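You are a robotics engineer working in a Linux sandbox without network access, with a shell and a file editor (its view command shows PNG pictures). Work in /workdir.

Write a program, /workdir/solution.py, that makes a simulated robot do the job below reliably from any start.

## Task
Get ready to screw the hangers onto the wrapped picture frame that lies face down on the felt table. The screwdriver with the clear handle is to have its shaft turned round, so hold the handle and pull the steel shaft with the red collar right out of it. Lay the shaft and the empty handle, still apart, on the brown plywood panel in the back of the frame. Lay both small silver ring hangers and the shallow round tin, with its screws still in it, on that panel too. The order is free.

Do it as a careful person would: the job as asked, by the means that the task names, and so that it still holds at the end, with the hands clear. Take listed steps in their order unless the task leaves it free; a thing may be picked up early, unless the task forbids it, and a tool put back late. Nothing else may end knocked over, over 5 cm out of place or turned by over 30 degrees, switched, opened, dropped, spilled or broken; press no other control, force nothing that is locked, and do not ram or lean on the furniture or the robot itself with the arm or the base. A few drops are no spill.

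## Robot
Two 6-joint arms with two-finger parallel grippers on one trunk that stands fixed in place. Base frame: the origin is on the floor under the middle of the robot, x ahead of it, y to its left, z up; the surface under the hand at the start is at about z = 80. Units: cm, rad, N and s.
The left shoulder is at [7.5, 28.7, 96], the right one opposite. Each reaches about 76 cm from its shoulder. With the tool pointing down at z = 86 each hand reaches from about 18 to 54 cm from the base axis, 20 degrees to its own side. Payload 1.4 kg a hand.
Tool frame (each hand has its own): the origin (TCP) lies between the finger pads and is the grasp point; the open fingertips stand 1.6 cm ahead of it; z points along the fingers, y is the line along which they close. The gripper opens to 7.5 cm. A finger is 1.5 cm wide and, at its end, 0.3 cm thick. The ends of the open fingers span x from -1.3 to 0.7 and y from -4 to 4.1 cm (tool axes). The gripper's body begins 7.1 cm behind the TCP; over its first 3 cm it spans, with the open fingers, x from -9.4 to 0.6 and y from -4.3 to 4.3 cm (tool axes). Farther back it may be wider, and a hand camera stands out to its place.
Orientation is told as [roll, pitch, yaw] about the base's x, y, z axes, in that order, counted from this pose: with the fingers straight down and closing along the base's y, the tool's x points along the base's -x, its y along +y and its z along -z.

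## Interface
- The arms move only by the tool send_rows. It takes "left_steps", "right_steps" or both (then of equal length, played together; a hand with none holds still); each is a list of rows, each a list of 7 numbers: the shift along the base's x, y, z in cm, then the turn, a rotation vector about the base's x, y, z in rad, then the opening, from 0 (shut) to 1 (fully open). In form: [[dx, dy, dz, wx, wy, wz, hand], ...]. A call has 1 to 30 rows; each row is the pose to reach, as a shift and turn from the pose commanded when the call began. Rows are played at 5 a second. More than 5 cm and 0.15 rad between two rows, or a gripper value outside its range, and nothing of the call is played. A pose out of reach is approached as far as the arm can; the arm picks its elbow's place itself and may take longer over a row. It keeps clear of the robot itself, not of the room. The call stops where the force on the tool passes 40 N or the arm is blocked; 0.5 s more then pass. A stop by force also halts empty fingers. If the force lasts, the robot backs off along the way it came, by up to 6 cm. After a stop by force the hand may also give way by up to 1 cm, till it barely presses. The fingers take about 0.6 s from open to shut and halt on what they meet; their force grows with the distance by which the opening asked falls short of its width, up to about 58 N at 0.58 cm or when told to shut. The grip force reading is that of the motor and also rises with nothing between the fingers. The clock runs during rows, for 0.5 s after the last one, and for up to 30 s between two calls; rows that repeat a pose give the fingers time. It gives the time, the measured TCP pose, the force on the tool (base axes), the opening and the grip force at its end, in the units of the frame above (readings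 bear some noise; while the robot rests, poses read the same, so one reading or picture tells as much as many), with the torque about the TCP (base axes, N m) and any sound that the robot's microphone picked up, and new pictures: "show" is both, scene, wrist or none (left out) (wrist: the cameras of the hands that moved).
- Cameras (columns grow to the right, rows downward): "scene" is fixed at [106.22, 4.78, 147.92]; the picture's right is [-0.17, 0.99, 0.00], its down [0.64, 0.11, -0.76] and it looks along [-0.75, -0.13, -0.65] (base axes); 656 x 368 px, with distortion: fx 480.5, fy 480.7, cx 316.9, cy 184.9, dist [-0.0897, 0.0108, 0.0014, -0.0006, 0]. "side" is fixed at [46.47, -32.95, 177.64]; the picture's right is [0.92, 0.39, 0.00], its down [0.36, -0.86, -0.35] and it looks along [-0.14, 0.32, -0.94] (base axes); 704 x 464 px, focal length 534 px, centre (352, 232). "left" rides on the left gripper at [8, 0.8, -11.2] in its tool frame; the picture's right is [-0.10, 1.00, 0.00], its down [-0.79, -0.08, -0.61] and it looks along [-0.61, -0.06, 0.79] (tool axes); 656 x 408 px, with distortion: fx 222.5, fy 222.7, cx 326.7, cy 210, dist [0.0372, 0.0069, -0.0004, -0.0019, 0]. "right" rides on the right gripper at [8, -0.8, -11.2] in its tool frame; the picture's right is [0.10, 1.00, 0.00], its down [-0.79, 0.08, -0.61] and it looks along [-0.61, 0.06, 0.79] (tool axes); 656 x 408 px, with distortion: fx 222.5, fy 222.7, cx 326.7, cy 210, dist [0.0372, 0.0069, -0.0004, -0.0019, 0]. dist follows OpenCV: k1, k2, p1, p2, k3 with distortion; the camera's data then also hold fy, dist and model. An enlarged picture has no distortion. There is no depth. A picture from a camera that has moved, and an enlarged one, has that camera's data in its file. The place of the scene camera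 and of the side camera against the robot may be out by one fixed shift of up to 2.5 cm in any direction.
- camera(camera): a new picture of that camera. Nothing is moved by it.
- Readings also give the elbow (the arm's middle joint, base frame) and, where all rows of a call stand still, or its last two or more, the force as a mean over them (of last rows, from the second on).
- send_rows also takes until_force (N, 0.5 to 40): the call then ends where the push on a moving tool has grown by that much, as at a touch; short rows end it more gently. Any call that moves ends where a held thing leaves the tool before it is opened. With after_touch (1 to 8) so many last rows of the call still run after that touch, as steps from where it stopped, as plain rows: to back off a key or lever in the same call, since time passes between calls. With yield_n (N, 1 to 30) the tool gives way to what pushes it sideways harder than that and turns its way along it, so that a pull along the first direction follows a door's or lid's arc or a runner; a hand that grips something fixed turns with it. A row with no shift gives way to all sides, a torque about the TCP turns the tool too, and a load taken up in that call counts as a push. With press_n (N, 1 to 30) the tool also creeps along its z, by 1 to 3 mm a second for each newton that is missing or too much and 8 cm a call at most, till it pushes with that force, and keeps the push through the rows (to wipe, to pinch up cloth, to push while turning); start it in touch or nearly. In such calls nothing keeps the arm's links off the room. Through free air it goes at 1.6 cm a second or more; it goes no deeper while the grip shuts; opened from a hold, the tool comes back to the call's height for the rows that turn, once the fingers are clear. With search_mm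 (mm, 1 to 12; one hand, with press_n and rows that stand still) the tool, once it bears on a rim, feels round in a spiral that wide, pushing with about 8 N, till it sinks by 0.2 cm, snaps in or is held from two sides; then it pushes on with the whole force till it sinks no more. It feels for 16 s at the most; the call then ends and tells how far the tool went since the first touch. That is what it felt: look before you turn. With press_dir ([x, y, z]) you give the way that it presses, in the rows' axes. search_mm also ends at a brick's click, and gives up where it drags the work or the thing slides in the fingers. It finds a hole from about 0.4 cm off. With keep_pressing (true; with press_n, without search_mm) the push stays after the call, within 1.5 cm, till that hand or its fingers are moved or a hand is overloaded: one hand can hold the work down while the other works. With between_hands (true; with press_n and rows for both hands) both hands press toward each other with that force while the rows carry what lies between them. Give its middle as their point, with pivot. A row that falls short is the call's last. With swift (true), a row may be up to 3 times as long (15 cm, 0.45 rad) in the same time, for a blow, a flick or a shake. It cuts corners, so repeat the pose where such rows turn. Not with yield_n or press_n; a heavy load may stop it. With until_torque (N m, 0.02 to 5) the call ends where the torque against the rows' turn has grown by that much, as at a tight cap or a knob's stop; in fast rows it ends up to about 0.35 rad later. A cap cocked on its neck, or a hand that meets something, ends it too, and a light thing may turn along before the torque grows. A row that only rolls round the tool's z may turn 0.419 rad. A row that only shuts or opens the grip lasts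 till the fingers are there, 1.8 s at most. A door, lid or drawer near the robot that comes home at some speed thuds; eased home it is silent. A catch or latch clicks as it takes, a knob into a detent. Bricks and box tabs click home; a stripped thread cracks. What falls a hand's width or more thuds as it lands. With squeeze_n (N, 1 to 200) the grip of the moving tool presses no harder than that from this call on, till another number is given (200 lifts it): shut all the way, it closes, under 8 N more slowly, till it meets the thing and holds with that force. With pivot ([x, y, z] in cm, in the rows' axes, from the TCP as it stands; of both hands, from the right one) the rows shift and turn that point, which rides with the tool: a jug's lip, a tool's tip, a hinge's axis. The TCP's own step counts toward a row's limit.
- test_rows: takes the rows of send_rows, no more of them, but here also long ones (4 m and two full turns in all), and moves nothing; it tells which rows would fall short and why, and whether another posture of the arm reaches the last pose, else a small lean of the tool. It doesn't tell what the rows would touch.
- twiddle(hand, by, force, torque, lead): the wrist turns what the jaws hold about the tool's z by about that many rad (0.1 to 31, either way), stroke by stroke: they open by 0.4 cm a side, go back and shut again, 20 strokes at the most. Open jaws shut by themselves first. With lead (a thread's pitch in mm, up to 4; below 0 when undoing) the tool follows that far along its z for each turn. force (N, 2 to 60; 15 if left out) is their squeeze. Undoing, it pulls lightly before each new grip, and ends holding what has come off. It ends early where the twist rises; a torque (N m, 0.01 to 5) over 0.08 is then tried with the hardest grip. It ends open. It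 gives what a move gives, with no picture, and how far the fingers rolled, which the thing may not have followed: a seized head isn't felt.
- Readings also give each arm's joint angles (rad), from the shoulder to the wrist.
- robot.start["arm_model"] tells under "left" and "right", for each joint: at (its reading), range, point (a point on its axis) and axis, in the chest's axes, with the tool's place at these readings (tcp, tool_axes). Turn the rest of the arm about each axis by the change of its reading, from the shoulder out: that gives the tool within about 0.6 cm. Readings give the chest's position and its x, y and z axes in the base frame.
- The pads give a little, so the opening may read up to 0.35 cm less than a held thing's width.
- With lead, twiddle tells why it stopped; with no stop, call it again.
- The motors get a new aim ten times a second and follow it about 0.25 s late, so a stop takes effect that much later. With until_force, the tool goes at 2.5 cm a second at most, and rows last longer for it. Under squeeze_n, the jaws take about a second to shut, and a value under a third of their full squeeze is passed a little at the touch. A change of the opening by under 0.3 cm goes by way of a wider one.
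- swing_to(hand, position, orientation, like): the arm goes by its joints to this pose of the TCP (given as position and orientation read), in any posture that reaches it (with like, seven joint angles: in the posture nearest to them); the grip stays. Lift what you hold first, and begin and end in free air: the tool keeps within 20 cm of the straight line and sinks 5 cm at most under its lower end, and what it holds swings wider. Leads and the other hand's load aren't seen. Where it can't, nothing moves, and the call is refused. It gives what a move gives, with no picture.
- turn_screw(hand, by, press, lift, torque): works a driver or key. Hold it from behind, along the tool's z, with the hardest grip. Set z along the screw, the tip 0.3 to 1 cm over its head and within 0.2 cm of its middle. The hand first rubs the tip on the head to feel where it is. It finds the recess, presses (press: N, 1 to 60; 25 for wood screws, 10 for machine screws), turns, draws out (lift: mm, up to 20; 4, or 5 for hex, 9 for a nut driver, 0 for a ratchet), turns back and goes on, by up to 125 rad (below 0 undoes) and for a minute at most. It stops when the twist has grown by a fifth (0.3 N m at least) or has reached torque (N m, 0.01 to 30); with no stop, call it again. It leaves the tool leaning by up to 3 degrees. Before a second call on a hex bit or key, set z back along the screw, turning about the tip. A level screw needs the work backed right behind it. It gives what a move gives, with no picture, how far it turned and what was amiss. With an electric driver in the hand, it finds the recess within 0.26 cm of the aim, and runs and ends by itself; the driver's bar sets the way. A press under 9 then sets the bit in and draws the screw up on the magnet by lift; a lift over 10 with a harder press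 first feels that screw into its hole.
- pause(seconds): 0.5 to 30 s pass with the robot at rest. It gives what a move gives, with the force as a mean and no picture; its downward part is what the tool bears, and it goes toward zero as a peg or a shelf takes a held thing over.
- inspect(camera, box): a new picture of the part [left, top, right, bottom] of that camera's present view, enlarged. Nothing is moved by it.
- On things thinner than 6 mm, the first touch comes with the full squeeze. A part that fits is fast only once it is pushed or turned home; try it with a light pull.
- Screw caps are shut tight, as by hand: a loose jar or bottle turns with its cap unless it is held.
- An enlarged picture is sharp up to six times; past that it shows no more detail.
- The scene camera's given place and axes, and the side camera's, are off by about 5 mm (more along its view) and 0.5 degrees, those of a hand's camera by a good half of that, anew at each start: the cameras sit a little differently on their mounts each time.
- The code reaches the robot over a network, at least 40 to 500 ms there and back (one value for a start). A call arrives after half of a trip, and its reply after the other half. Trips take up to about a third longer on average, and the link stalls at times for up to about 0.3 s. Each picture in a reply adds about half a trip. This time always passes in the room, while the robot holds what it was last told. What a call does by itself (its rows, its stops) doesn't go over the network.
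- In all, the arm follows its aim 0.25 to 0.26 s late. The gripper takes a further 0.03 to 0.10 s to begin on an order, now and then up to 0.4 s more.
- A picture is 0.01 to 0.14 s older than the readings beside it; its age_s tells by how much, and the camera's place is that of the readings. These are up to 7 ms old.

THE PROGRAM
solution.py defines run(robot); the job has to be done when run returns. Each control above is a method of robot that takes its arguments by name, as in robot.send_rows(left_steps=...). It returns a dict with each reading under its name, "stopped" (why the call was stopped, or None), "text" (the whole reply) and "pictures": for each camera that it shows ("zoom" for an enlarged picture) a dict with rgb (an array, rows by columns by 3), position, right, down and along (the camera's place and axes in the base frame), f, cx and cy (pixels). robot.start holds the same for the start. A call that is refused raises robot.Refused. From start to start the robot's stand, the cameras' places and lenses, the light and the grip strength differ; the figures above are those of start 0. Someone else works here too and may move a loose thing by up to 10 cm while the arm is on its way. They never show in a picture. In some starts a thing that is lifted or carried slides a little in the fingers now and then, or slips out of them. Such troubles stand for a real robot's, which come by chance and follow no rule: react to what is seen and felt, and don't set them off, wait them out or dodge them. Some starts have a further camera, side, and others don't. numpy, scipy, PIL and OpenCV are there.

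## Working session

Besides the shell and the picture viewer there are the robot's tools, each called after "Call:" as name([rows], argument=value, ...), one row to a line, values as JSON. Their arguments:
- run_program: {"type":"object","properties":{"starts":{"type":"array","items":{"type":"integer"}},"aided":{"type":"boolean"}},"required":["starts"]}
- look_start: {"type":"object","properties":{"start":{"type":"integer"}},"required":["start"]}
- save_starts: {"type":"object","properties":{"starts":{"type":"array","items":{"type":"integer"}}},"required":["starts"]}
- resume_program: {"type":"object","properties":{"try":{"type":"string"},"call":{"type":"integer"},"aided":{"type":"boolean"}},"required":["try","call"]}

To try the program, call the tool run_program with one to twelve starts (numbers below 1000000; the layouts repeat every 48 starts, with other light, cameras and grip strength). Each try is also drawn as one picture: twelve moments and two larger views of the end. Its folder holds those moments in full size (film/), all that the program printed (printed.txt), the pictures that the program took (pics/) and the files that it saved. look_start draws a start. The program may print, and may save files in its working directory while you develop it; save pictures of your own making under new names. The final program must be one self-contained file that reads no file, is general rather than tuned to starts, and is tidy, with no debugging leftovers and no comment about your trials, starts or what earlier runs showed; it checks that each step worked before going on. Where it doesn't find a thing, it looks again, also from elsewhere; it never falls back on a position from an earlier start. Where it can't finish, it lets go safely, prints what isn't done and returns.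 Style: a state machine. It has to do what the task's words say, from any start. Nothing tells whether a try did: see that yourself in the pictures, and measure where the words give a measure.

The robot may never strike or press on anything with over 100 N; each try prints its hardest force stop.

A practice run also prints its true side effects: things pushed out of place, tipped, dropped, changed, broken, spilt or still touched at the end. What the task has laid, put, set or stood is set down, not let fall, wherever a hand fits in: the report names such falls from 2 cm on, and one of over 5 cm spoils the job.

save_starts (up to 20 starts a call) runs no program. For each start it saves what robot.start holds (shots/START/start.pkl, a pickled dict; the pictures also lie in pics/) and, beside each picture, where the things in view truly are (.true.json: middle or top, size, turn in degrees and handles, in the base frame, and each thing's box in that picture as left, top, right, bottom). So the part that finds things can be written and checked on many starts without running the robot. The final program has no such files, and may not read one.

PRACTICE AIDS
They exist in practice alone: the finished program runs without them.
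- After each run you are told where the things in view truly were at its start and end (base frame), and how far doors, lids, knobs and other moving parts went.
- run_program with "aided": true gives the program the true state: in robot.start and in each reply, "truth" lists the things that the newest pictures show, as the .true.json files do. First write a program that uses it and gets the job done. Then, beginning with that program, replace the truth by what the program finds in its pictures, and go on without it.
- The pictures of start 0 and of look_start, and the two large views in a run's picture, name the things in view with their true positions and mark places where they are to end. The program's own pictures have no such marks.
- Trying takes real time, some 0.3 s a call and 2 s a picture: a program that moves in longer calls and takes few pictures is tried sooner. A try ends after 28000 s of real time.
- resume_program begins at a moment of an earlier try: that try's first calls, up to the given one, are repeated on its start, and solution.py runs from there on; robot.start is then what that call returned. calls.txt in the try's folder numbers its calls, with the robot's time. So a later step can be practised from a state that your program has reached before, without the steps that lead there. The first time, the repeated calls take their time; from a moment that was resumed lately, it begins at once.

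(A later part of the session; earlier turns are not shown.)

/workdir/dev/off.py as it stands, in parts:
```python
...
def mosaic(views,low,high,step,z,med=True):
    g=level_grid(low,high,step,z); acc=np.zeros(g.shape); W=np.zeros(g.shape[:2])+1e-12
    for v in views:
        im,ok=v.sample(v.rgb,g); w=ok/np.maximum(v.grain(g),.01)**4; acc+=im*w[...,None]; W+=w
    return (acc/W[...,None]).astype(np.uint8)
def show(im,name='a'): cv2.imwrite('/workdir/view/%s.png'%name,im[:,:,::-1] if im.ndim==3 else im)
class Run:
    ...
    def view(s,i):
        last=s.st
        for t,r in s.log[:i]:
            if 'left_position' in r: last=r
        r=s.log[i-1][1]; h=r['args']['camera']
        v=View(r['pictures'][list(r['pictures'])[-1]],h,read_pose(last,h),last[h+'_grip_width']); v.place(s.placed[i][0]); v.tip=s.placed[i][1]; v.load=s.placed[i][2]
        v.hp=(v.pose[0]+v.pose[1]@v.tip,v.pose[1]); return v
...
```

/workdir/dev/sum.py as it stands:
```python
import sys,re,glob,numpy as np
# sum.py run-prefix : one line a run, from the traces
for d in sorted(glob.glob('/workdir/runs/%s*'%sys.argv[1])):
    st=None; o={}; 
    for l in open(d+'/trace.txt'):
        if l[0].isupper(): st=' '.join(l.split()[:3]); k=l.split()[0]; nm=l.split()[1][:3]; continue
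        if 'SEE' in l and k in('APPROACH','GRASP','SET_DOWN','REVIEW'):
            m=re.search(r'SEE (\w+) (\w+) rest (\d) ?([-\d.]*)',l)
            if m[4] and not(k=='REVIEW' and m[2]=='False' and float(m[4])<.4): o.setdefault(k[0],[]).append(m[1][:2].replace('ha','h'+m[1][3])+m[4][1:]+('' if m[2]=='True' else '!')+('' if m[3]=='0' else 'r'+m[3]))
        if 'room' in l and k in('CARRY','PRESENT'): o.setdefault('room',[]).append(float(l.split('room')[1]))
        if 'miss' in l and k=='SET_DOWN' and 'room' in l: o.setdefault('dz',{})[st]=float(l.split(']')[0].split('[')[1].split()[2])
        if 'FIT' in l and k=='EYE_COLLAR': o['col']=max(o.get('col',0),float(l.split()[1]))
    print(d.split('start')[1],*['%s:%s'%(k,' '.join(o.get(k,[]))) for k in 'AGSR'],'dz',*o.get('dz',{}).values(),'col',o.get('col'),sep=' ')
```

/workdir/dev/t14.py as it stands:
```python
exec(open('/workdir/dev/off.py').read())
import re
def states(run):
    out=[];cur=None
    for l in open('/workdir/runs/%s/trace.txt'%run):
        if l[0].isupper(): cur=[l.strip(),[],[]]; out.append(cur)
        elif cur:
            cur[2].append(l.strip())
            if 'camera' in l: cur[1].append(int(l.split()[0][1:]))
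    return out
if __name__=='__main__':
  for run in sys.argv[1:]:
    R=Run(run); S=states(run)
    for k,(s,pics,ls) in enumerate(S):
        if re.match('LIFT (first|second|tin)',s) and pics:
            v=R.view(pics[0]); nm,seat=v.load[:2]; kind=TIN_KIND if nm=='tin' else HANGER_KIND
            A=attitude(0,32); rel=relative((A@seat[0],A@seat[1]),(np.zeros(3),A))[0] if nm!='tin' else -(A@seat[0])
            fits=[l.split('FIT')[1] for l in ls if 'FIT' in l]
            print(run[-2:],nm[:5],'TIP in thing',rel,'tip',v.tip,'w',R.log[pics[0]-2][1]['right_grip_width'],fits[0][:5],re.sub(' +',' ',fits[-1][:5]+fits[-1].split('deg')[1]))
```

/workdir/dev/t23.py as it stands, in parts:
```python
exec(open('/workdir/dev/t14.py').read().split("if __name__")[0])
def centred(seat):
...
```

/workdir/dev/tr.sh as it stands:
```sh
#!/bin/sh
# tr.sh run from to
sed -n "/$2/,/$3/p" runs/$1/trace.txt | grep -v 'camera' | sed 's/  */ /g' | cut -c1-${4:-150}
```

Call:
run_program(starts=[29,30,31,32,33,34,35,36,37,38])

```text
start 29: the program ran to its end; ended at 262 s after 134 calls; force stops 0; side effects: none; picture: runs/010_start29/film.png
truly, at the start (base frame, cm): screwdriver middle [57.9, -16.4, 81.2], turned 3.0 degrees; frame back top [50.0, 17.5, 82.1], turned -90.0 degrees; picture hanger middle [51.9, -11.0, 80.7], turned 0.0 degrees; picture hanger middle [44.9, -13.0, 80.7], turned 0.0 degrees; screw tin middle [48.0, -27.0, 80.7], turned -90.0 degrees; wood screw middle [46.8, -27.6, 80.6], turned 25.0 degrees; wood screw middle [49.2, -28.8, 80.6], turned -179.0 degrees; wrapped picture frame middle [50.0, 17.5, 81.3], turned -90.0 degrees; screwdriver shaft middle [57.8, -11.0, 81.1], turned 3.0 degrees; cardboard strip middle [54.9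, -46.5, 80.1], turned -90.0 degrees
truly, at the end (base frame, cm): screwdriver middle [38.1, 22.8, 83.3], turned -16.0 degrees; frame back top [50.0, 17.5, 82.1], turned -90.0 degrees; picture hanger middle [36.9, 8.8, 82.8], turned 52.0 degrees; picture hanger middle [37.3, 14.3, 83.0], turned 52.0 degrees; screw tin middle [52.0, 10.4, 82.8], turned -77.0 degrees; wrapped picture frame middle [50.0, 17.5, 81.3], turned -90.0 degrees; cardboard strip middle [54.9, -46.5, 80.1], turned -90.0 degrees; screwdriver shaft middle [54.8, 23.9, 82.9], turned -98.0 degrees; wood screw middle [51.0, 12.0, 82.8], turned -34.0 degrees; wood screw middle [52.1, 12.0, 82.8], turned 117.0 degrees; wood screw middle [51.0, 9.7, 82.8], turned 41.0 degrees; wood screw middle [53.6, 9.3, 82.8], turned -163.0 degrees; stapler base middle [61.7, -46.5, 80.2], turned to 0.1 degrees (shut 170.0, open 0.0)
truly, parts that move: stapler base turns from 170 (shut) to 0 (open) degrees: 0.1 at the start, 0.1 to 0.1 on the way, 0.1 at the end; stapler handle turns from 0 (shut) to 8 (open) degrees: -0 at the start, -0 to -0 on the way, -0 at the end
Done.
set_down#68:reach set_down#88:reach seek:tin

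start 30: the program ran to its end; ended at 266 s after 131 calls; force stops 0; side effects: none; picture: runs/010_start30/film.png
truly, at the start (base frame, cm): screwdriver middle [57.9, -16.4, 81.2], turned 3.0 degrees; frame back top [50.0, 17.5, 82.1], turned -90.0 degrees; picture hanger middle [51.9, -11.0, 80.7], turned 0.0 degrees; picture hanger middle [44.9, -13.0, 80.7], turned 0.0 degrees; screw tin middle [48.0, -27.0, 80.7], turned -90.0 degrees; wrapped picture frame middle [50.0, 17.5, 81.3], turned -90.0 degrees; wood screw middle [46.8, -27.6, 80.6], turned 25.0 degrees; cardboard strip middle [54.9, -46.5, 80.1], turned -90.0 degrees; hanging cord middle [52.2, -66.7, 80.2]; stapler base middle [61.7, -46.4, 80.2], turned to 0.1 degrees (shut 170.0, open 0.0); screwdriver shaft middle [57.8, -10.9, 81.1], turned 3.0 degrees
truly, at the end (base frame, cm): screwdriver middle [36.3, 23.2, 83.3], turned -3.0 degrees; frame back top [50.0, 17.5, 82.1], turned -90.0 degrees; picture hanger middle [36.6, 8.7, 82.8], turned 50.0 degrees; picture hanger middle [36.7, 14.1, 82.9], turned 48.0 degrees; screw tin middle [51.2, 11.2, 82.8], turned -67.0 degrees; wrapped picture frame middle [50.0, 17.5, 81.3], turned -90.0 degrees; screwdriver shaft middle [54.8, 24.0, 82.9], turned -98.0 degrees; cardboard strip middle [54.9, -46.5, 80.1], turned -90.0 degrees; stapler base middle [61.7, -46.4, 80.2], turned to 0.1 degrees (shut 170.0, open 0.0)
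truly, parts that move: stapler base turns from 170 (shut) to 0 (open) degrees: 0.1 at the start, 0.1 to 0.1 on the way, 0.1 at the end; stapler handle turns from 0 (shut) to 8 (open) degrees: -0 at the start, -0 to -0 on the way, -0 at the end
Done.

start 31: the program ran to its end; ended at 299 s after 143 calls; force stops 0; side effects: none; picture: runs/010_start31/film.png
truly, at the start (base frame, cm): screwdriver middle [57.9, -16.4, 81.2], turned 3.0 degrees; frame back top [50.0, 17.5, 82.1], turned -90.0 degrees; picture hanger middle [51.9, -11.0, 80.7], turned 0.0 degrees; picture hanger middle [44.9, -13.0, 80.7], turned 0.0 degrees; screw tin middle [48.0, -27.0, 80.7], turned -90.0 degrees; wrapped picture frame middle [50.0, 17.5, 81.3], turned -90.0 degrees; wood screw middle [46.8, -27.6, 80.6], turned 25.0 degrees; cardboard strip middle [54.9, -46.5, 80.1], turned -90.0 degrees; wood screw middle [49.2, -28.8, 80.6], turned -179.0 degrees; hanging cord middle [52.2, -66.7, 80.2]; stapler base middle [61.7, -46.5, 80.2], turned to 0.1 degrees (shut 170.0, open 0.0); screwdriver shaft middle [57.8, -11.0, 81.1], turned 3.0 degrees
truly, at the end (base frame, cm): screwdriver middle [37.8, 22.8, 83.3], turned -14.0 degrees; frame back top [50.0, 17.5, 82.1], turned -90.0 degrees; picture hanger middle [37.0, 9.2, 83.0], turned 49.0 degrees; picture hanger middle [37.2, 15.0, 83.0], turned 52.0 degrees; screw tin middle [50.5, 11.3, 82.8], turned -69.0 degrees; wrapped picture frame middle [50.0, 17.5, 81.3], turned -90.0 degrees; screwdriver shaft middle [54.4, 24.1, 82.9], turned -98.0 degrees; cardboard strip middle [54.9, -46.5, 80.1], turned -90.0 degrees; wood screw middle [49.7, 10.3, 82.8], turned 47.0 degrees; stapler base middle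 [61.7, -46.5, 80.2], turned to 0.1 degrees (shut 170.0, open 0.0)
truly, parts that move: stapler base turns from 170 (shut) to 0 (open) degrees: 0.1 at the start, 0.1 to 0.1 on the way, 0.1 at the end; stapler handle turns from 0 (shut) to 8 (open) degrees: -0 at the start, -0 to -0 on the way, -0 at the end
Done.
present#36:left lost:screwdriver back_off:screwdriver seek:screwdriver set_down#82:reach

start 32: the program ran to its end; ended at 268 s after 131 calls; force stops 0; side effects: none; picture: runs/010_start32/film.png
truly, at the start (base frame, cm): screwdriver middle [57.9, -16.4, 81.2], turned 3.0 degrees; frame back top [50.0, 17.5, 82.1], turned -90.0 degrees; picture hanger middle [51.9, -11.0, 80.7], turned 0.0 degrees; picture hanger middle [44.9, -13.0, 80.7], turned 0.0 degrees; screw tin middle [48.0, -27.0, 80.7], turned -90.0 degrees; wrapped picture frame middle [50.0, 17.5, 81.3], turned -90.0 degrees; cardboard strip middle [54.9, -46.5, 80.1], turned -90.0 degrees; hanging cord middle [52.2, -66.7, 80.2]; screwdriver shaft middle [57.8, -11.0, 81.1], turned 3.0 degrees; stapler base middle [61.7, -46.5, 80.2], turned to 0.1 degrees (shut 170.0, open 0.0)
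truly, at the end (base frame, cm): screwdriver middle [37.3, 23.2, 83.3], turned -15.0 degrees; frame back top [50.0, 17.5, 82.1], turned -90.0 degrees; picture hanger middle [36.0, 9.4, 82.8], turned 49.0 degrees; picture hanger middle [40.4, 8.6, 82.8], turned 44.0 degrees; screw tin middle [50.9, 11.1, 82.8], turned -83.0 degrees; wrapped picture frame middle [50.0, 17.5, 81.3], turned -90.0 degrees; wood screw middle [50.2, 12.8, 82.8], turned -45.0 degrees; cardboard strip middle [54.9, -46.5, 80.1], turned -90.0 degrees; screwdriver shaft middle [54.5, 23.1, 82.9], turned -100.0 degrees; wood screw middle [51.4, 12.7, 82.8], turned 107.0 degrees; wood screw middle [49.9, 10.6, 82.8], turned 30.0 degrees; wood screw middle [52.4, 9.7, 82.8], turned -173.0 degrees
truly, parts that move: stapler base turns from 170 (shut) to 0 (open) degrees: 0.1 at the start, 0.1 to 0.1 on the way, 0.1 at the end; stapler handle turns from 0 (shut) to 8 (open) degrees: -0 at the start, -0 to -0 on the way, -0 at the end
Done.

start 33: the program ran to its end; ended at 299 s after 130 calls; force stops 0; side effects: none; picture: runs/010_start33/film.png
truly, at the start (base frame, cm): screwdriver middle [57.9, -16.4, 81.2], turned 3.0 degrees; frame back top [50.0, 17.5, 82.1], turned -90.0 degrees; picture hanger middle [51.9, -11.0, 80.7], turned 0.0 degrees; picture hanger middle [44.9, -13.0, 80.7], turned 0.0 degrees; screw tin middle [48.0, -27.0, 80.7], turned -90.0 degrees; wrapped picture frame middle [50.0, 17.5, 81.3], turned -90.0 degrees; screwdriver shaft middle [57.8, -11.0, 81.1], turned 3.0 degrees; cardboard strip middle [54.9, -46.5, 80.1], turned -90.0 degrees
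truly, at the end (base frame, cm): screwdriver middle [37.7, 23.4, 83.3], turned -15.0 degrees; frame back top [50.0, 17.5, 82.1], turned -90.0 degrees; picture hanger middle [36.8, 9.5, 82.8], turned 52.0 degrees; picture hanger middle [41.3, 8.7, 82.8], turned 46.0 degrees; screw tin middle [50.9, 11.3, 82.8], turned -68.0 degrees; wrapped picture frame middle [50.0, 17.5, 81.3], turned -90.0 degrees; wood screw middle [49.7, 12.6, 82.8], turned -25.0 degrees; screwdriver shaft middle [54.5, 23.2, 82.9], turned -97.0 degrees; cardboard strip middle [54.9, -46.5, 80.1], turned -90.0 degrees; wood screw middle [50.8, 12.7, 82.8], turned 125.0 degrees; wood screw middle [50.1, 10.5, 82.8], turned 49.0 degrees; wood screw middle [52.7, 10.4, 82.8], turned -155.0 degrees; stapler base middle [61.7, -46.5, 80.2], turned to 0.1 degrees (shut 170.0, open 0.0)
truly, parts that move: stapler handle turns from 0 (shut) to 8 (open) degrees: -0 at the start, -0 to -0 on the way, -0 at the end; stapler base turns from 170 (shut) to 0 (open) degrees: 0.1 at the start, 0.1 to 0.1 on the way, 0.1 at the end
Done.

start 34: the program ran to its end; ended at 280 s after 134 calls; force stops 0; side effects: none; picture: runs/010_start34/film.png
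truly, at the start (base frame, cm): screwdriver middle [57.9, -16.4, 81.2], turned 3.0 degrees; frame back top [50.0, 17.5, 82.1], turned -90.0 degrees; picture hanger middle [51.9, -11.0, 80.7], turned 0.0 degrees; picture hanger middle [44.9, -13.0, 80.7], turned 0.0 degrees; screw tin middle [48.0, -27.0, 80.7], turned -90.0 degrees; wrapped picture frame middle [50.0, 17.5, 81.3], turned -90.0 degrees; wood screw middle [46.8, -27.6, 80.6], turned 25.0 degrees; cardboard strip middle [54.9, -46.5, 80.1], turned -90.0 degrees; wood screw middle [49.2, -28.8, 80.6], turned -179.0 degrees; hanging cord middle [52.2, -66.7, 80.2]; stapler base middle [61.7, -46.5, 80.2], turned to 0.1 degrees (shut 170.0, open 0.0); screwdriver shaft middle [57.8, -11.0, 81.1], turned 3.0 degrees
truly, at the end (base frame, cm): screwdriver middle [37.7, 23.4, 83.3], turned -15.0 degrees; frame back top [50.0, 17.5, 82.1], turned -90.0 degrees; picture hanger middle [37.1, 9.8, 83.0], turned 47.0 degrees; picture hanger middle [42.4, 9.8, 83.0], turned 47.0 degrees; screw tin middle [51.4, 11.5, 82.8], turned -51.0 degrees; wrapped picture frame middle [50.0, 17.5, 81.3], turned -90.0 degrees; cardboard strip middle [54.9, -46.5, 80.1], turned -90.0 degrees; screwdriver shaft middle [54.8, 24.2, 82.9], turned -99.0 degrees; wood screw middle [50.0, 12.3, 82.8], turned -12.0 degrees; wood screw middle [51.0, 12.8, 82.8], turned 140.0 degrees; wood screw middle [50.8, 10.3, 82.8], turned 64.0 degrees; wood screw middle [53.5, 10.9, 82.8], turned -140.0 degrees; stapler base middle [61.7, -46.5, 80.2], turned to 0.1 degrees (shut 170.0, open 0.0)
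truly, parts that move: stapler base turns from 170 (shut) to 0 (open) degrees: 0.1 at the start, 0.1 to 0.1 on the way, 0.1 at the end; stapler handle turns from 0 (shut) to 8 (open) degrees: -0 at the start, -0 to -0 on the way, -0 at the end
Done.
set_down#67:reach

start 35: the program ran to its end; ended at 241 s after 129 calls; force stops 0; side effects: none; picture: runs/010_start35/film.png
truly, at the start (base frame, cm): screwdriver middle [57.9, -16.4, 81.2], turned 3.0 degrees; frame back top [50.0, 17.5, 82.1], turned -90.0 degrees; picture hanger middle [51.9, -11.0, 80.7], turned 0.0 degrees; picture hanger middle [44.9, -13.0, 80.7], turned 0.0 degrees; screw tin middle [48.0, -27.0, 80.7], turned -90.0 degrees; wrapped picture frame middle [50.0, 17.5, 81.3], turned -90.0 degrees; cardboard strip middle [54.9, -46.5, 80.1], turned -90.0 degrees; hanging cord middle [52.2, -66.7, 80.2]; screwdriver shaft middle [57.8, -11.0, 81.1], turned 3.0 degrees; stapler base middle [61.7, -46.5, 80.2], turned to 0.1 degrees (shut 170.0, open 0.0)
truly, at the end (base frame, cm): screwdriver middle [37.6, 22.6, 83.3], turned -15.0 degrees; frame back top [50.0, 17.5, 82.1], turned -90.0 degrees; picture hanger middle [36.8, 8.8, 82.8], turned 49.0 degrees; picture hanger middle [36.7, 13.9, 82.8], turned 51.0 degrees; screw tin middle [51.6, 11.3, 82.8], turned -61.0 degrees; wrapped picture frame middle [50.0, 17.5, 81.3], turned -90.0 degrees; screwdriver shaft middle [54.8, 23.8, 82.9], turned -98.0 degrees; wood screw middle [50.5, 12.5, 82.8], turned -22.0 degrees; wood screw middle [51.5, 12.7, 82.8], turned 129.0 degrees; cardboard strip middle [54.9, -46.5, 80.1], turned -90.0 degrees; wood screw middle [50.9, 10.3, 82.8], turned 53.0 degrees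; wood screw middle [53.5, 10.4, 82.8], turned -151.0 degrees
truly, parts that move: stapler base turns from 170 (shut) to 0 (open) degrees: 0.1 at the start, 0.1 to 0.1 on the way, 0.1 at the end; stapler handle turns from 0 (shut) to 8 (open) degrees: -0 at the start, -0 to -0 on the way, -0 at the end
Done.

start 36: the program ran to its end; ended at 264 s after 133 calls; force stops 0; side effects: none; picture: runs/010_start36/film.png
truly, at the start (base frame, cm): screwdriver middle [57.9, -16.4, 81.2], turned 3.0 degrees; frame back top [50.0, 17.5, 82.1], turned -90.0 degrees; picture hanger middle [51.9, -11.0, 80.7], turned 0.0 degrees; picture hanger middle [44.9, -13.0, 80.7], turned 0.0 degrees; screw tin middle [48.0, -27.0, 80.7], turned -90.0 degrees; wrapped picture frame middle [50.0, 17.5, 81.3], turned -90.0 degrees; cardboard strip middle [54.9, -46.5, 80.1], turned -90.0 degrees; hanging cord middle [52.2, -66.7, 80.2]; screwdriver shaft middle [57.8, -10.9, 81.1], turned 3.0 degrees; stapler base middle [61.7, -46.4, 80.2], turned to 0.1 degrees (shut 170.0, open 0.0)
truly, at the end (base frame, cm): screwdriver middle [37.2, 22.6, 83.3], turned -14.0 degrees; frame back top [50.0, 17.5, 82.1], turned -90.0 degrees; picture hanger middle [36.1, 9.6, 82.8], turned 49.0 degrees; picture hanger middle [36.5, 15.1, 83.0], turned 51.0 degrees; screw tin middle [50.1, 11.0, 82.8], turned -48.0 degrees; wrapped picture frame middle [50.0, 17.5, 81.3], turned -90.0 degrees; wood screw middle [48.7, 11.7, 82.8], turned -7.0 degrees; screwdriver shaft middle [53.9, 23.9, 82.9], turned -98.0 degrees; wood screw middle [49.8, 12.2, 82.8], turned 142.0 degrees; cardboard strip middle [54.9, -46.5, 80.1], turned -90.0 degrees; wood screw middle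 [49.6, 9.7, 82.8], turned 65.0 degrees; wood screw middle [52.2, 10.3, 82.8], turned -138.0 degrees
truly, parts that move: stapler base turns from 170 (shut) to 0 (open) degrees: 0.1 at the start, 0.1 to 0.1 on the way, 0.1 at the end; stapler handle turns from 0 (shut) to 8 (open) degrees: -0 at the start, -0 to -0 on the way, -0 at the end
Done.

start 37: the program ran to its end; ended at 290 s after 130 calls; force stops 0; side effects: none; picture: runs/010_start37/film.png
truly, at the start (base frame, cm): screwdriver middle [57.9, -16.4, 81.2], turned 3.0 degrees; frame back top [50.0, 17.5, 82.1], turned -90.0 degrees; picture hanger middle [51.9, -11.0, 80.7], turned 0.0 degrees; picture hanger middle [44.9, -13.0, 80.7], turned 0.0 degrees; screw tin middle [48.0, -27.0, 80.7], turned -90.0 degrees; wrapped picture frame middle [50.0, 17.5, 81.3], turned -90.0 degrees; wood screw middle [46.8, -27.6, 80.6], turned 25.0 degrees; cardboard strip middle [54.9, -46.5, 80.1], turned -90.0 degrees; hanging cord middle [52.2, -66.7, 80.2]; screwdriver shaft middle [57.8, -11.0, 81.1], turned 3.0 degrees; stapler base middle [61.7, -46.5, 80.2], turned to 0.1 degrees (shut 170.0, open 0.0)
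truly, at the end (base frame, cm): screwdriver middle [37.5, 22.9, 83.3], turned -14.0 degrees; frame back top [50.0, 17.5, 82.1], turned -90.0 degrees; picture hanger middle [36.6, 9.5, 82.8], turned 51.0 degrees; picture hanger middle [36.5, 14.8, 82.8], turned 55.0 degrees; screw tin middle [50.6, 11.0, 82.8], turned -57.0 degrees; wrapped picture frame middle [50.0, 17.5, 81.3], turned -90.0 degrees; cardboard strip middle [54.9, -46.5, 80.1], turned -90.0 degrees; wood screw middle [50.5, 14.0, 82.8], turned -13.0 degrees; screwdriver shaft middle [54.4, 23.8, 82.9], turned -98.0 degrees; wood screw middle [51.2, 13.0, 82.8], turned 157.0 degrees; wood screw middle [49.7, 9.8, 82.8], turned 63.0 degrees; wood screw middle [53.2, 10.3, 82.8], turned -149.0 degrees; stapler base middle [61.7, -46.5, 80.2], turned to 0.1 degrees (shut 170.0, open 0.0)
truly, parts that move: stapler base turns from 170 (shut) to 0 (open) degrees: 0.1 at the start, 0.1 to 0.1 on the way, 0.1 at the end; stapler handle turns from 0 (shut) to 8 (open) degrees: -0 at the start, -0 to -0 on the way, -0 at the end
Done.
set_down#68:reach

start 38: the program ran to its end; ended at 253 s after 132 calls; force stops 0; side effects: none; picture: runs/010_start38/film.png
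truly, at the start (base frame, cm): screwdriver middle [57.9, -16.4, 81.2], turned 3.0 degrees; frame back top [50.0, 17.5, 82.1], turned -90.0 degrees; picture hanger middle [51.9, -11.0, 80.7], turned 0.0 degrees; picture hanger middle [44.9, -13.0, 80.7], turned 0.0 degrees; screw tin middle [48.0, -27.0, 80.7], turned -90.0 degrees; wrapped picture frame middle [50.0, 17.5, 81.3], turned -90.0 degrees; screwdriver shaft middle [57.8, -11.0, 81.1], turned 3.0 degrees; cardboard strip middle [54.9, -46.5, 80.1], turned -90.0 degrees
truly, at the end (base frame, cm): screwdriver middle [37.9, 23.4, 83.3], turned -15.0 degrees; frame back top [50.0, 17.5, 82.1], turned -90.0 degrees; picture hanger middle [36.6, 9.5, 82.8], turned 51.0 degrees; picture hanger middle [41.2, 8.8, 82.8], turned 45.0 degrees; screw tin middle [52.5, 11.3, 82.8], turned -70.0 degrees; wrapped picture frame middle [50.0, 17.5, 81.3], turned -90.0 degrees; cardboard strip middle [54.9, -46.5, 80.1], turned -90.0 degrees; screwdriver shaft middle [54.0, 23.0, 82.9], turned -99.0 degrees; wood screw middle [51.5, 12.6, 82.8], turned -29.0 degrees; wood screw middle [52.6, 12.7, 82.8], turned 122.0 degrees; wood screw middle [51.6, 10.4, 82.8], turned 46.0 degrees; wood screw middle [54.3, 10.2, 82.8], turned -158.0 degrees; stapler base middle [61.7, -46.5, 80.2], turned to 0.1 degrees (shut 170.0, open 0.0)
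truly, parts that move: stapler handle turns from 0 (shut) to 8 (open) degrees: -0 at the start, -0 to -0 on the way, -0 at the end; stapler base turns from 170 (shut) to 0 (open) degrees: 0.1 at the start, 0.1 to 0.1 on the way, 0.1 at the end
Done.
set_down#68:reach
```

```bash
cd /workdir && sed -i "s/m\[1\]\[:2\].replace('ha','h'+m\[1\]\[3\])/m[1][0]+m[1][-1]/" dev/sum.py && python dev/sum.py 010; grep -h '!!.*reach' runs/010*/trace.txt | cut -d'!' -f3 | cut -c55-200; dev/tr.sh 010_start29 '^SET_DOWN tin' '^PLAN' 120
cat > dev/end.py <<'E'
exec(open('/workdir/dev/t14.py').read().split("if __name__")[0])
import os
# end.py prefix : top-down mosaic of the panel from the review pictures
ims=[]
for d in sorted(sum([glob.glob('/workdir/runs/%s*'%a) for a in sys.argv[1:]],[])):
    run=os.path.basename(d); R=Run(run); S=states(run)
    last=max(k for k,s in enumerate(S) if s[0].startswith('SET_DOWN'))
    V=[R.view(i) for s in S[last+1:] for i in s[1]]
    c=R.panel[0]; im=mosaic(V,c[:2]-[18,13],c[:2]+[14,12],.09,82.7)[::-1,::-1].copy()
    cv2.putText(im,run.split('start')[1],(3,16),0,.6,(255,255,0)); ims.append(cv2.resize(im,(278,356)))
n=5 if len(ims)<=10 else 6
while len(ims)%n: ims.append(ims[0]*0)
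show(np.vstack([np.hstack(ims[k:k+n]) for k in range(0,len(ims),n)]))
E
python dev/end.py 010
```

```text
29 A:sr.80 tn.95 hr.99 hr.99 G:sr.65 tn.70 hr.92 hr.98 S:st.91 he.95 tn.38! hr.98 hr.55r1 R:st.95 he.98 tn.88 hr.95 hr.81r1 dz 0.14 0.66 0.27 0.15 col 0.81
30 A:sr.85 tn.86 hr.98 hr.99 G:sr.61 tn.72 hr.98 hr.96 S:st.90 he.97 tn.71 hr.99 hr.72 R:st.93 he.94 tn.88 hr.58 hr.92 dz 0.25 1.3 0.42 0.39 col 0.83
31 A:sr.81 sr.83 tn.83 hr.98 hr.97 G:sr.54 sr.57 tn.67 hr.91 hr.91 S:st.91 he.98 tn.76 hr.54r1 hr.62r1 R:st.95 he.97 tn.87 hr.71r1 hr.88r1 dz 0.19 0.56 0.3 0.42 col 0.81
32 A:sr.86 tn.85 hr.97 hr.97 G:sr.64 tn.70 hr.96 hr.90 S:st.90 he.00 tn.86 hr.99 hr.99 R:st.93 he.98 tn.85 hr.95 hr.51 dz 0.2 0.96 0.44 0.24 col 0.82
33 A:sr.84 tn.89 hr.99 hr.99 G:sr.59 tn.59 hr.90 hr.90 S:st.91 he.99 tn.82 hr.99 hr.98 R:st.93 he.97 tn.78 hr.94 hr.40! hr.95 dz 0.21 0.8 0.46 0.24 col 0.8
34 A:sr.83 tn.93 hr.99 hr.99 G:sr.62 tn.63 hr.99 hr.98 S:st.89 he.98 tn.76 hr.57r1 hr.62r1 R:st.95 he.98 tn.83 hr.93r1 hr.91r1 dz 0.29 0.82 0.51 0.23 col 0.84
35 A:sr.84 tn.93 hr.99 hr.99 G:sr.66 tn.71 hr.95 hr.94 S:st.91 he.00 tn.91 hr.97 hr.98 R:st.94 he.94 tn.80 hr.95 hr.97 dz 0.36 0.69 0.3 0.26 col 0.8
36 A:sr.85 tn.88 hr.98 hr.98 G:sr.70 tn.70 hr.97 hr.95 S:st.91 he.98 tn.90 hr.98 hr.66r1 R:st.92 he.97 tn.88 hr.96 hr.86r1 dz 0.39 0.62 0.28 0.31 col 0.84
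37 A:sr.81 tn.89 hr.99 hr.99 G:sr.64 tn.57 hr.98 hr.93 S:st.92 he.99 tn.76 hr.97 hr.97 R:st.94 he.96 tn.80 hr.93 hr.95 dz 0.35 1.31 0.41 0.42 col 0.83
38 A:sr.83 tn.92 hr.00 hr.99 G:sr.67 tn.75 hr.99 hr.94 S:st.92 he.98 tn.90 hr.99 hr.00 R:st.93 he.98 tn.85 hr.96 hr.40 dz 0.39 0.73 0.38 0.22 col 0.8
can: row 1 (row 1: the arm can't take that pose from this posture; short by 0.0 cm and 0.087 rad)
can: row 1 (row 1: the arm can't take that pose from this posture; short by 0.0 cm and 0.087 rad)
can: row 1 (row 1: the arm can't take that pose from this posture; short by 0.0 cm and 0.07 rad)
can: row 1 (row 1: the arm can't take that pose from this posture; short by 0.0 cm and 0.07 rad)
can: row 1 (row 1: the arm can't take that pose from this posture; short by 0.0 cm and 0.087 rad)
can: row 1 (row 1: the arm can't take that pose from this posture; short by 0.0 cm and 0.07 rad)
SET_DOWN tin right [53.64 6.93 84.32]
 settle [0.26 0.01 0.55]
 #86 r t 156.3 n 7 [53.49, 9.04, 85.54] F [6.2, 4.9, 3.0] w 0.41 57.2 
 miss [0.27 0.57 0.62] room -0.61
 #87 r t 157.7 n 4 [53.6, 8.77, 85.19] F [5.6, 3.8, 6.1] w 0.45 56.5 
 miss [0.37 0.29 0.27] room -0.96
 #88 r t 159.9 n 5 [53.6, 8.86, 85.36] F [-0.4, 0.9, 0.0] w 0.69 0.0 !!right hand out of reach, approached as far as the
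 #89 r t 161.5 n 4 [53.6, 8.86, 85.36] F [-0.2, 0.4, 0.9] w 1.69 0.1 
 #90 r t 163.1 n 5 [50.38, 6.58, 87.56] F [6.8, 5.4, -0.9] w 1.69 0.1 
 miss [-0.74 -1.08 -1.92] 
 SEE tin False rest 0 0.38/0@[52.37 10.37 82.1 ] y23 0.37/0@[53.26 10.56 82.1 ] y23 0.0s
SEEK tin right [50.63 4.82 84.89]
 #92 r t 169.8 n 28 [25.64, -35.95, 104.02] F [-0.3, 0.9, -2.8] w 1.69 0.1 
 miss [0.22 0.08 1.01] 
 #93 l t 174.4 n 20 [50.11, 13.1, 94.95] F [-7.3, 2.8, -2.2] w 2.13 0.0 
 miss [-0.09 0.01 0.07] 
 SEE tin True rest 0 0.91/0@[51.77 9.46 82.1 ] y0 0.42/0@[63.64 23.65 82.1 ] y0 0.1s
PLAN hanger left [49.73 12.4 93.29]
```

View /workdir/view/a.png

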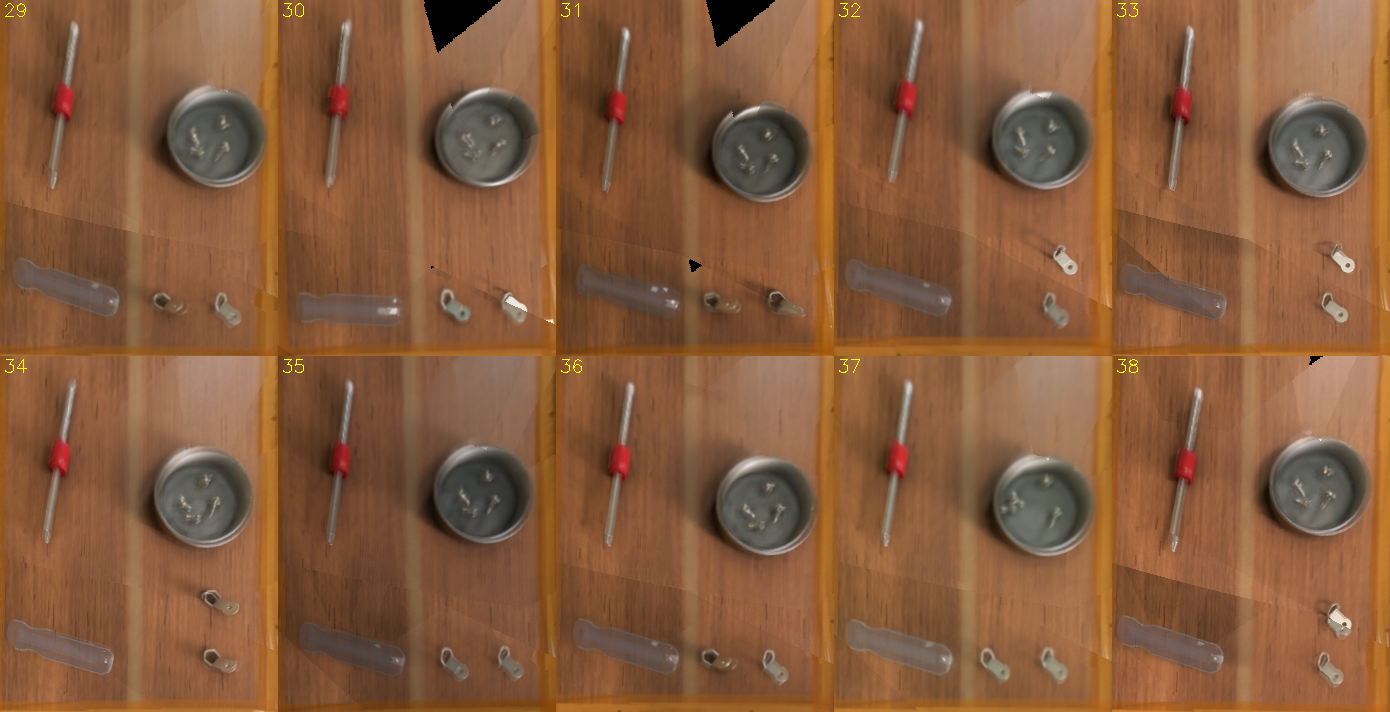

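```bash
cd /workdir; wc -l src/*.py; cat src/a_geom.py src/d_arm.py
```

```text
  132 src/a_geom.py
  260 src/b_view.py
  204 src/c_shapes.py
  138 src/d_arm.py
  264 src/e_scene.py
  382 src/f_job.py
 1380 total
from dataclasses import dataclass
from itertools import islice, product

import cv2
import numpy as np
from scipy.optimize import least_squares
from scipy.spatial import cKDTree
from scipy.spatial.transform import Rotation

HANDS = ("left", "right")
UP = np.array([0.0, 0.0, 1.0])
DOWN = np.diag([-1.0, 1.0, -1.0])
TABLE = 80.0    # the felt's height in the map; the calibration ties the arms to it
TIP = np.array([0.7, 0.0, 1.6])    # between the fingertips' corners on the camera's side, tool frame
TIP_THICKNESS = 0.4


# ---------------------------------------------------------------- geometry

def turn(vector):
    return Rotation.from_rotvec(vector).as_matrix()


def turn_vector(matrix):
    return Rotation.from_matrix(matrix).as_rotvec()


def unit(v):
    return v / np.linalg.norm(v)


def wrap(degrees):
    return (degrees + 180.0) % 360.0 - 180.0


def heading(yaw):
    return np.array([np.cos(np.radians(yaw)), np.sin(np.radians(yaw)), 0.0])


def bearing(v):
    return float(np.degrees(np.arctan2(v[1], v[0])))


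def attitude(yaw, lean=0.0, roll=0.0):
    """Tool axes: fingers down, leaned ahead, rolled to the left, then yawed (degrees)."""
    return Rotation.from_euler("yxz", [-lean, roll, yaw], degrees=True).as_matrix() @ DOWN


def read_pose(reply, hand):
    axes = Rotation.from_euler("xyz", reply[hand + "_orientation"]).as_matrix() @ DOWN
    return np.array(reply[hand + "_position"], float), axes


def shifted(pose, twist):
    return pose[0] + twist[:3], turn(twist[3:]) @ pose[1]


def twist_between(a, b):
    return np.r_[b[0] - a[0], turn_vector(b[1] @ a[1].T)]


def blend(a, b, share):
    return shifted(a, share * twist_between(a, b))


def raised(pose, height):
    return pose[0] + height * UP, pose[1]


def compose(a, b):
    return a[0] + a[1] @ b[0], a[1] @ b[1]


def relative(a, b):
    """The pose b as seen from the pose a."""
    return a[1].T @ (b[0] - a[0]), a[1].T @ b[1]


def spacing(a, b):
    """Distance as seen from above."""
    return np.linalg.norm((a - b)[..., :2], axis=-1)


class Kinematics:
    """Closed-form inverse kinematics of one arm, built from the robot's own arm model."""

    def __init__(self, model, chest):
        used = [0, 1, 3, 4, 5, 6]
        points = np.array(model["point"])[used] + chest
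        axes = np.array(model["axis"])[used]
        home = (np.array(model["tcp"]) + chest,
                Rotation.from_matrix(np.array(model["tool_axes"]).T).as_matrix())
        wrist = points[5] + axes[5] * ((points[4] - points[5]) @ axes[5])
        self.base = np.r_[points[0, :2], points[1, 2]]
        self.shoulder = np.linalg.norm(points[1] - self.base)
        self.links = np.linalg.norm(np.diff([*points[1:4], wrist], axis=0), axis=1)
        self.wrist = home[1].T @ (wrist - home[0])
        angles, jacobian, _ = self.solve(home)
        signs = np.sign(np.sum(jacobian[3:].T * axes, axis=1))
        ends = np.array(model["range"])[used] - np.array(model["at"])[used, None]
        self.limits = np.sort(angles[:, None] + signs[:, None] * ends, axis=1)

    def solve(self, pose):
        """Joint angles, Jacobian and the reach to spare (cm) at a tool pose."""
        p, axes = pose
        upper, fore, hand = self.links
        wrist = p + axes @ self.wrist
        azimuth = bearing(wrist - self.base)
        out = heading(azimuth)
        side = np.cross(UP, out)
        link = unit(axes[:, 2] - side * (axes[:, 2] @ side))
        shoulder = self.base + self.shoulder * out
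        knuckle = wrist - hand * link
        span = np.linalg.norm(knuckle - shoulder)
        rise = np.arctan2(knuckle[2] - shoulder[2], (knuckle - shoulder) @ out)
        a = rise + np.arccos(np.clip((upper**2 + span**2 - fore**2) / (2 * upper * span), -1, 1))
        b = rise - np.arccos(np.clip((fore**2 + span**2 - upper**2) / (2 * fore * span), -1, 1))
        c = np.arctan2(link @ out, -link[2]) - np.pi / 2
        elbow = shoulder + upper * (np.cos(a) * out + np.sin(a) * UP)
        pivot = np.cross(link, side)
        angles = np.array([np.radians(azimuth), -a, a - b, b - c,
                           np.arcsin(np.clip(axes[:, 2] @ side, -1, 1)),
                           np.arctan2(axes[:, 1] @ pivot, -axes[:, 0] @ pivot)])
        spins = np.array([UP, side, side, side, pivot, axes[:, 2]])
        places = np.array([self.base, shoulder, elbow, knuckle, wrist, wrist])
        return angles, np.vstack([np.cross(spins, p - places).T, spins.T]), upper + fore - span

    def reaches(self, pose, spare=1.0, margin=0.06):
        angles, _, left_over = self.solve(pose)
        return bool(left_over >= spare and np.all(angles > self.limits[:, 0] + margin)
                    and np.all(angles < self.limits[:, 1] - margin))



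# ---------------------------------------------------------------- the arms

FULL_OPENING = 7.5
FRICTION = np.array([3, 9, 7, 6, 7, 6]) * 1e-3    # rad by which each joint trails its command


class Link:
    """The robot and its latest readings."""

    def __init__(self, robot):
        self.robot, self.readings = robot, robot.start

    def send(self, **arguments):
        """Plays rows; returns what kept them from their end, or None."""
        self.readings = self.robot.send_rows(**arguments)
        return self.readings["stopped"] or ("out of reach" if "out of reach" in self.readings["text"] else None)


class Arm:
    """One arm. Its poses are those of the point TIP, in the frame of the felt's map."""

    def __init__(self, link, hand, calibration):
        self.link, self.hand, self.calibration = link, hand, calibration
        self.kinematics = calibration.kinematics[hand]
        self.tip = TIP
        self.bias = np.zeros(6)
        self.lag = np.zeros(6)
        self.opening = FULL_OPENING
        self.load = None

    @property
    def reading(self):
        return read_pose(self.link.readings, self.hand)

    @property
    def width(self):
        return self.link.readings[self.hand + "_grip_width"]

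    def pose(self):
        p, axes = shifted(self.reading, self.calibration.error(self.hand, self.reading) + self.bias)
        return p + axes @ self.tip, axes

    def reading_for(self, pose):
        tool = reading = pose[0] - pose[1] @ self.tip, pose[1]
        for _ in range(3):
            reading = shifted(tool, -self.calibration.error(self.hand, reading) - self.bias)
        return reading

    def reaches(self, pose, spare=1.0):
        return self.kinematics.reaches(self.reading_for(pose), spare)

    def within_reach(self, pose):
        """The pose, drawn in toward the shoulder as far as the arm's length demands."""
        short = max(0.0, 0.5 - self.kinematics.solve(self.reading_for(pose))[2])
        return pose[0] - 1.2 * short * heading(bearing(pose[0] - self.kinematics.base)), pose[1]

    def send(self, rows, **options):
        return self.link.send(**{self.hand + "_steps": rows}, **options)

    def move(self, *waypoints, speed=3.0):
        """Goes through the poses in straight lines; returns what stopped it, or None.

        Each row leads the wanted pose by the joints' friction, in the way that they turn.
        What a sliding joint then still lacks is mostly sag, and is made up in the next move.
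        """
        path, last = [], self.reading
        for goal in map(self.reading_for, waypoints):
            way = twist_between(last, goal)
            count = int(np.ceil(max(np.linalg.norm(way[:3]) / speed,
                                    np.linalg.norm(way[3:]) / min(0.11, 0.06 * speed), 0.1)))
            path += [blend(last, goal, (k + 1) / count) for k in range(count)]
            last = goal
        for first in range(0, len(path), 29):
            angles, jacobian, _ = self.kinematics.solve(self.reading)
            origin, lag, rows = shifted(self.reading, jacobian @ self.lag), self.lag, []
            for pose in path[first:first + 29]:
                before, (angles, jacobian, _) = angles, self.kinematics.solve(pose)
                lag = np.clip(lag + 6 * (angles - before), np.minimum(lag, -FRICTION), np.maximum(lag, FRICTION))
                rows.append([*twist_between(origin, shifted(pose, jacobian @ lag)), self.opening / FULL_OPENING])
            stop = self.send(np.array(rows + rows[-1:]).tolist())
            if stop:
                self.lag = np.zeros(6)
                return stop
            lack = angles - self.kinematics.solve(self.reading)[0]
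            self.lag = np.clip(lag + np.where(np.abs(lag) < FRICTION, 1.0, 0.4) * lack,
                               -1.6 * FRICTION, 1.6 * FRICTION)
        return None

    def settle(self, pose, within, heed=(1, 1, 1)):
        """Closes in on a nearby pose; returns the error that is left, heeded ahead, across and upward."""
        across = pose[1][:, 1]
        for retries in (2, 1, 0):
            error = np.linalg.norm(heed * ([np.cross(across, UP), across, UP] @ (self.pose()[0] - pose[0])))
            if error < within or not retries:
                return error
            self.move(pose, speed=1.0)

    def withdraw(self, distance):
        """Draws the hand back along its fingers."""
        place, axes = self.pose()
        self.move((place - distance * axes[:, 2], axes), speed=1.5)

    def grip(self, opening, squeeze=200, steps=1):
        """Sets the fingers' opening (cm), in several steps where it is to be gentle."""
        widths = [*np.linspace(self.width, opening, steps + 1)[1:], opening, opening]
        self.opening = opening
        self.send([[0.0] * 6 + [float(np.clip(w / FULL_OPENING, 0, 1))] for w in widths], squeeze_n=squeeze)
        return self.width

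    def has_load(self):
        return self.load is not None and self.load.thing.kind.fits(self.width)

    def view_of(self, picture):
        return View(picture, self.hand, self.reading, self.width)

    def picture(self):
        return self.view_of(self.link.robot.camera(camera=self.hand)["pictures"][self.hand])

    def look(self, learn=True):
        """A new, placed picture from this hand; the felt in it also corrects the hand's pose."""
        view = self.picture()
        if self.calibration.locate(view, learn):
            model = shifted(self.reading, self.calibration.error(self.hand, self.reading))
            self.bias = twist_between(model, view.pose)
        else:
            self.bias = np.zeros(6)
        return view

    def measure_fingertips(self):
        """With the open fingers over wood: finds where they sit against the camera."""
        view = self.picture()
        u, v = view.project(view.pose[0] + view.pose[1] @ TIP).astype(int).tolist()
        reply = self.link.robot.inspect(camera=self.hand, box=[u - 85, v - 45, u + 85, v + 60])
        seen = find_fingertips(self.view_of(reply["pictures"]["zoom"]), self.width)
        if seen is not None and np.linalg.norm(seen - self.tip) < 0.7:
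            self.tip = seen
```

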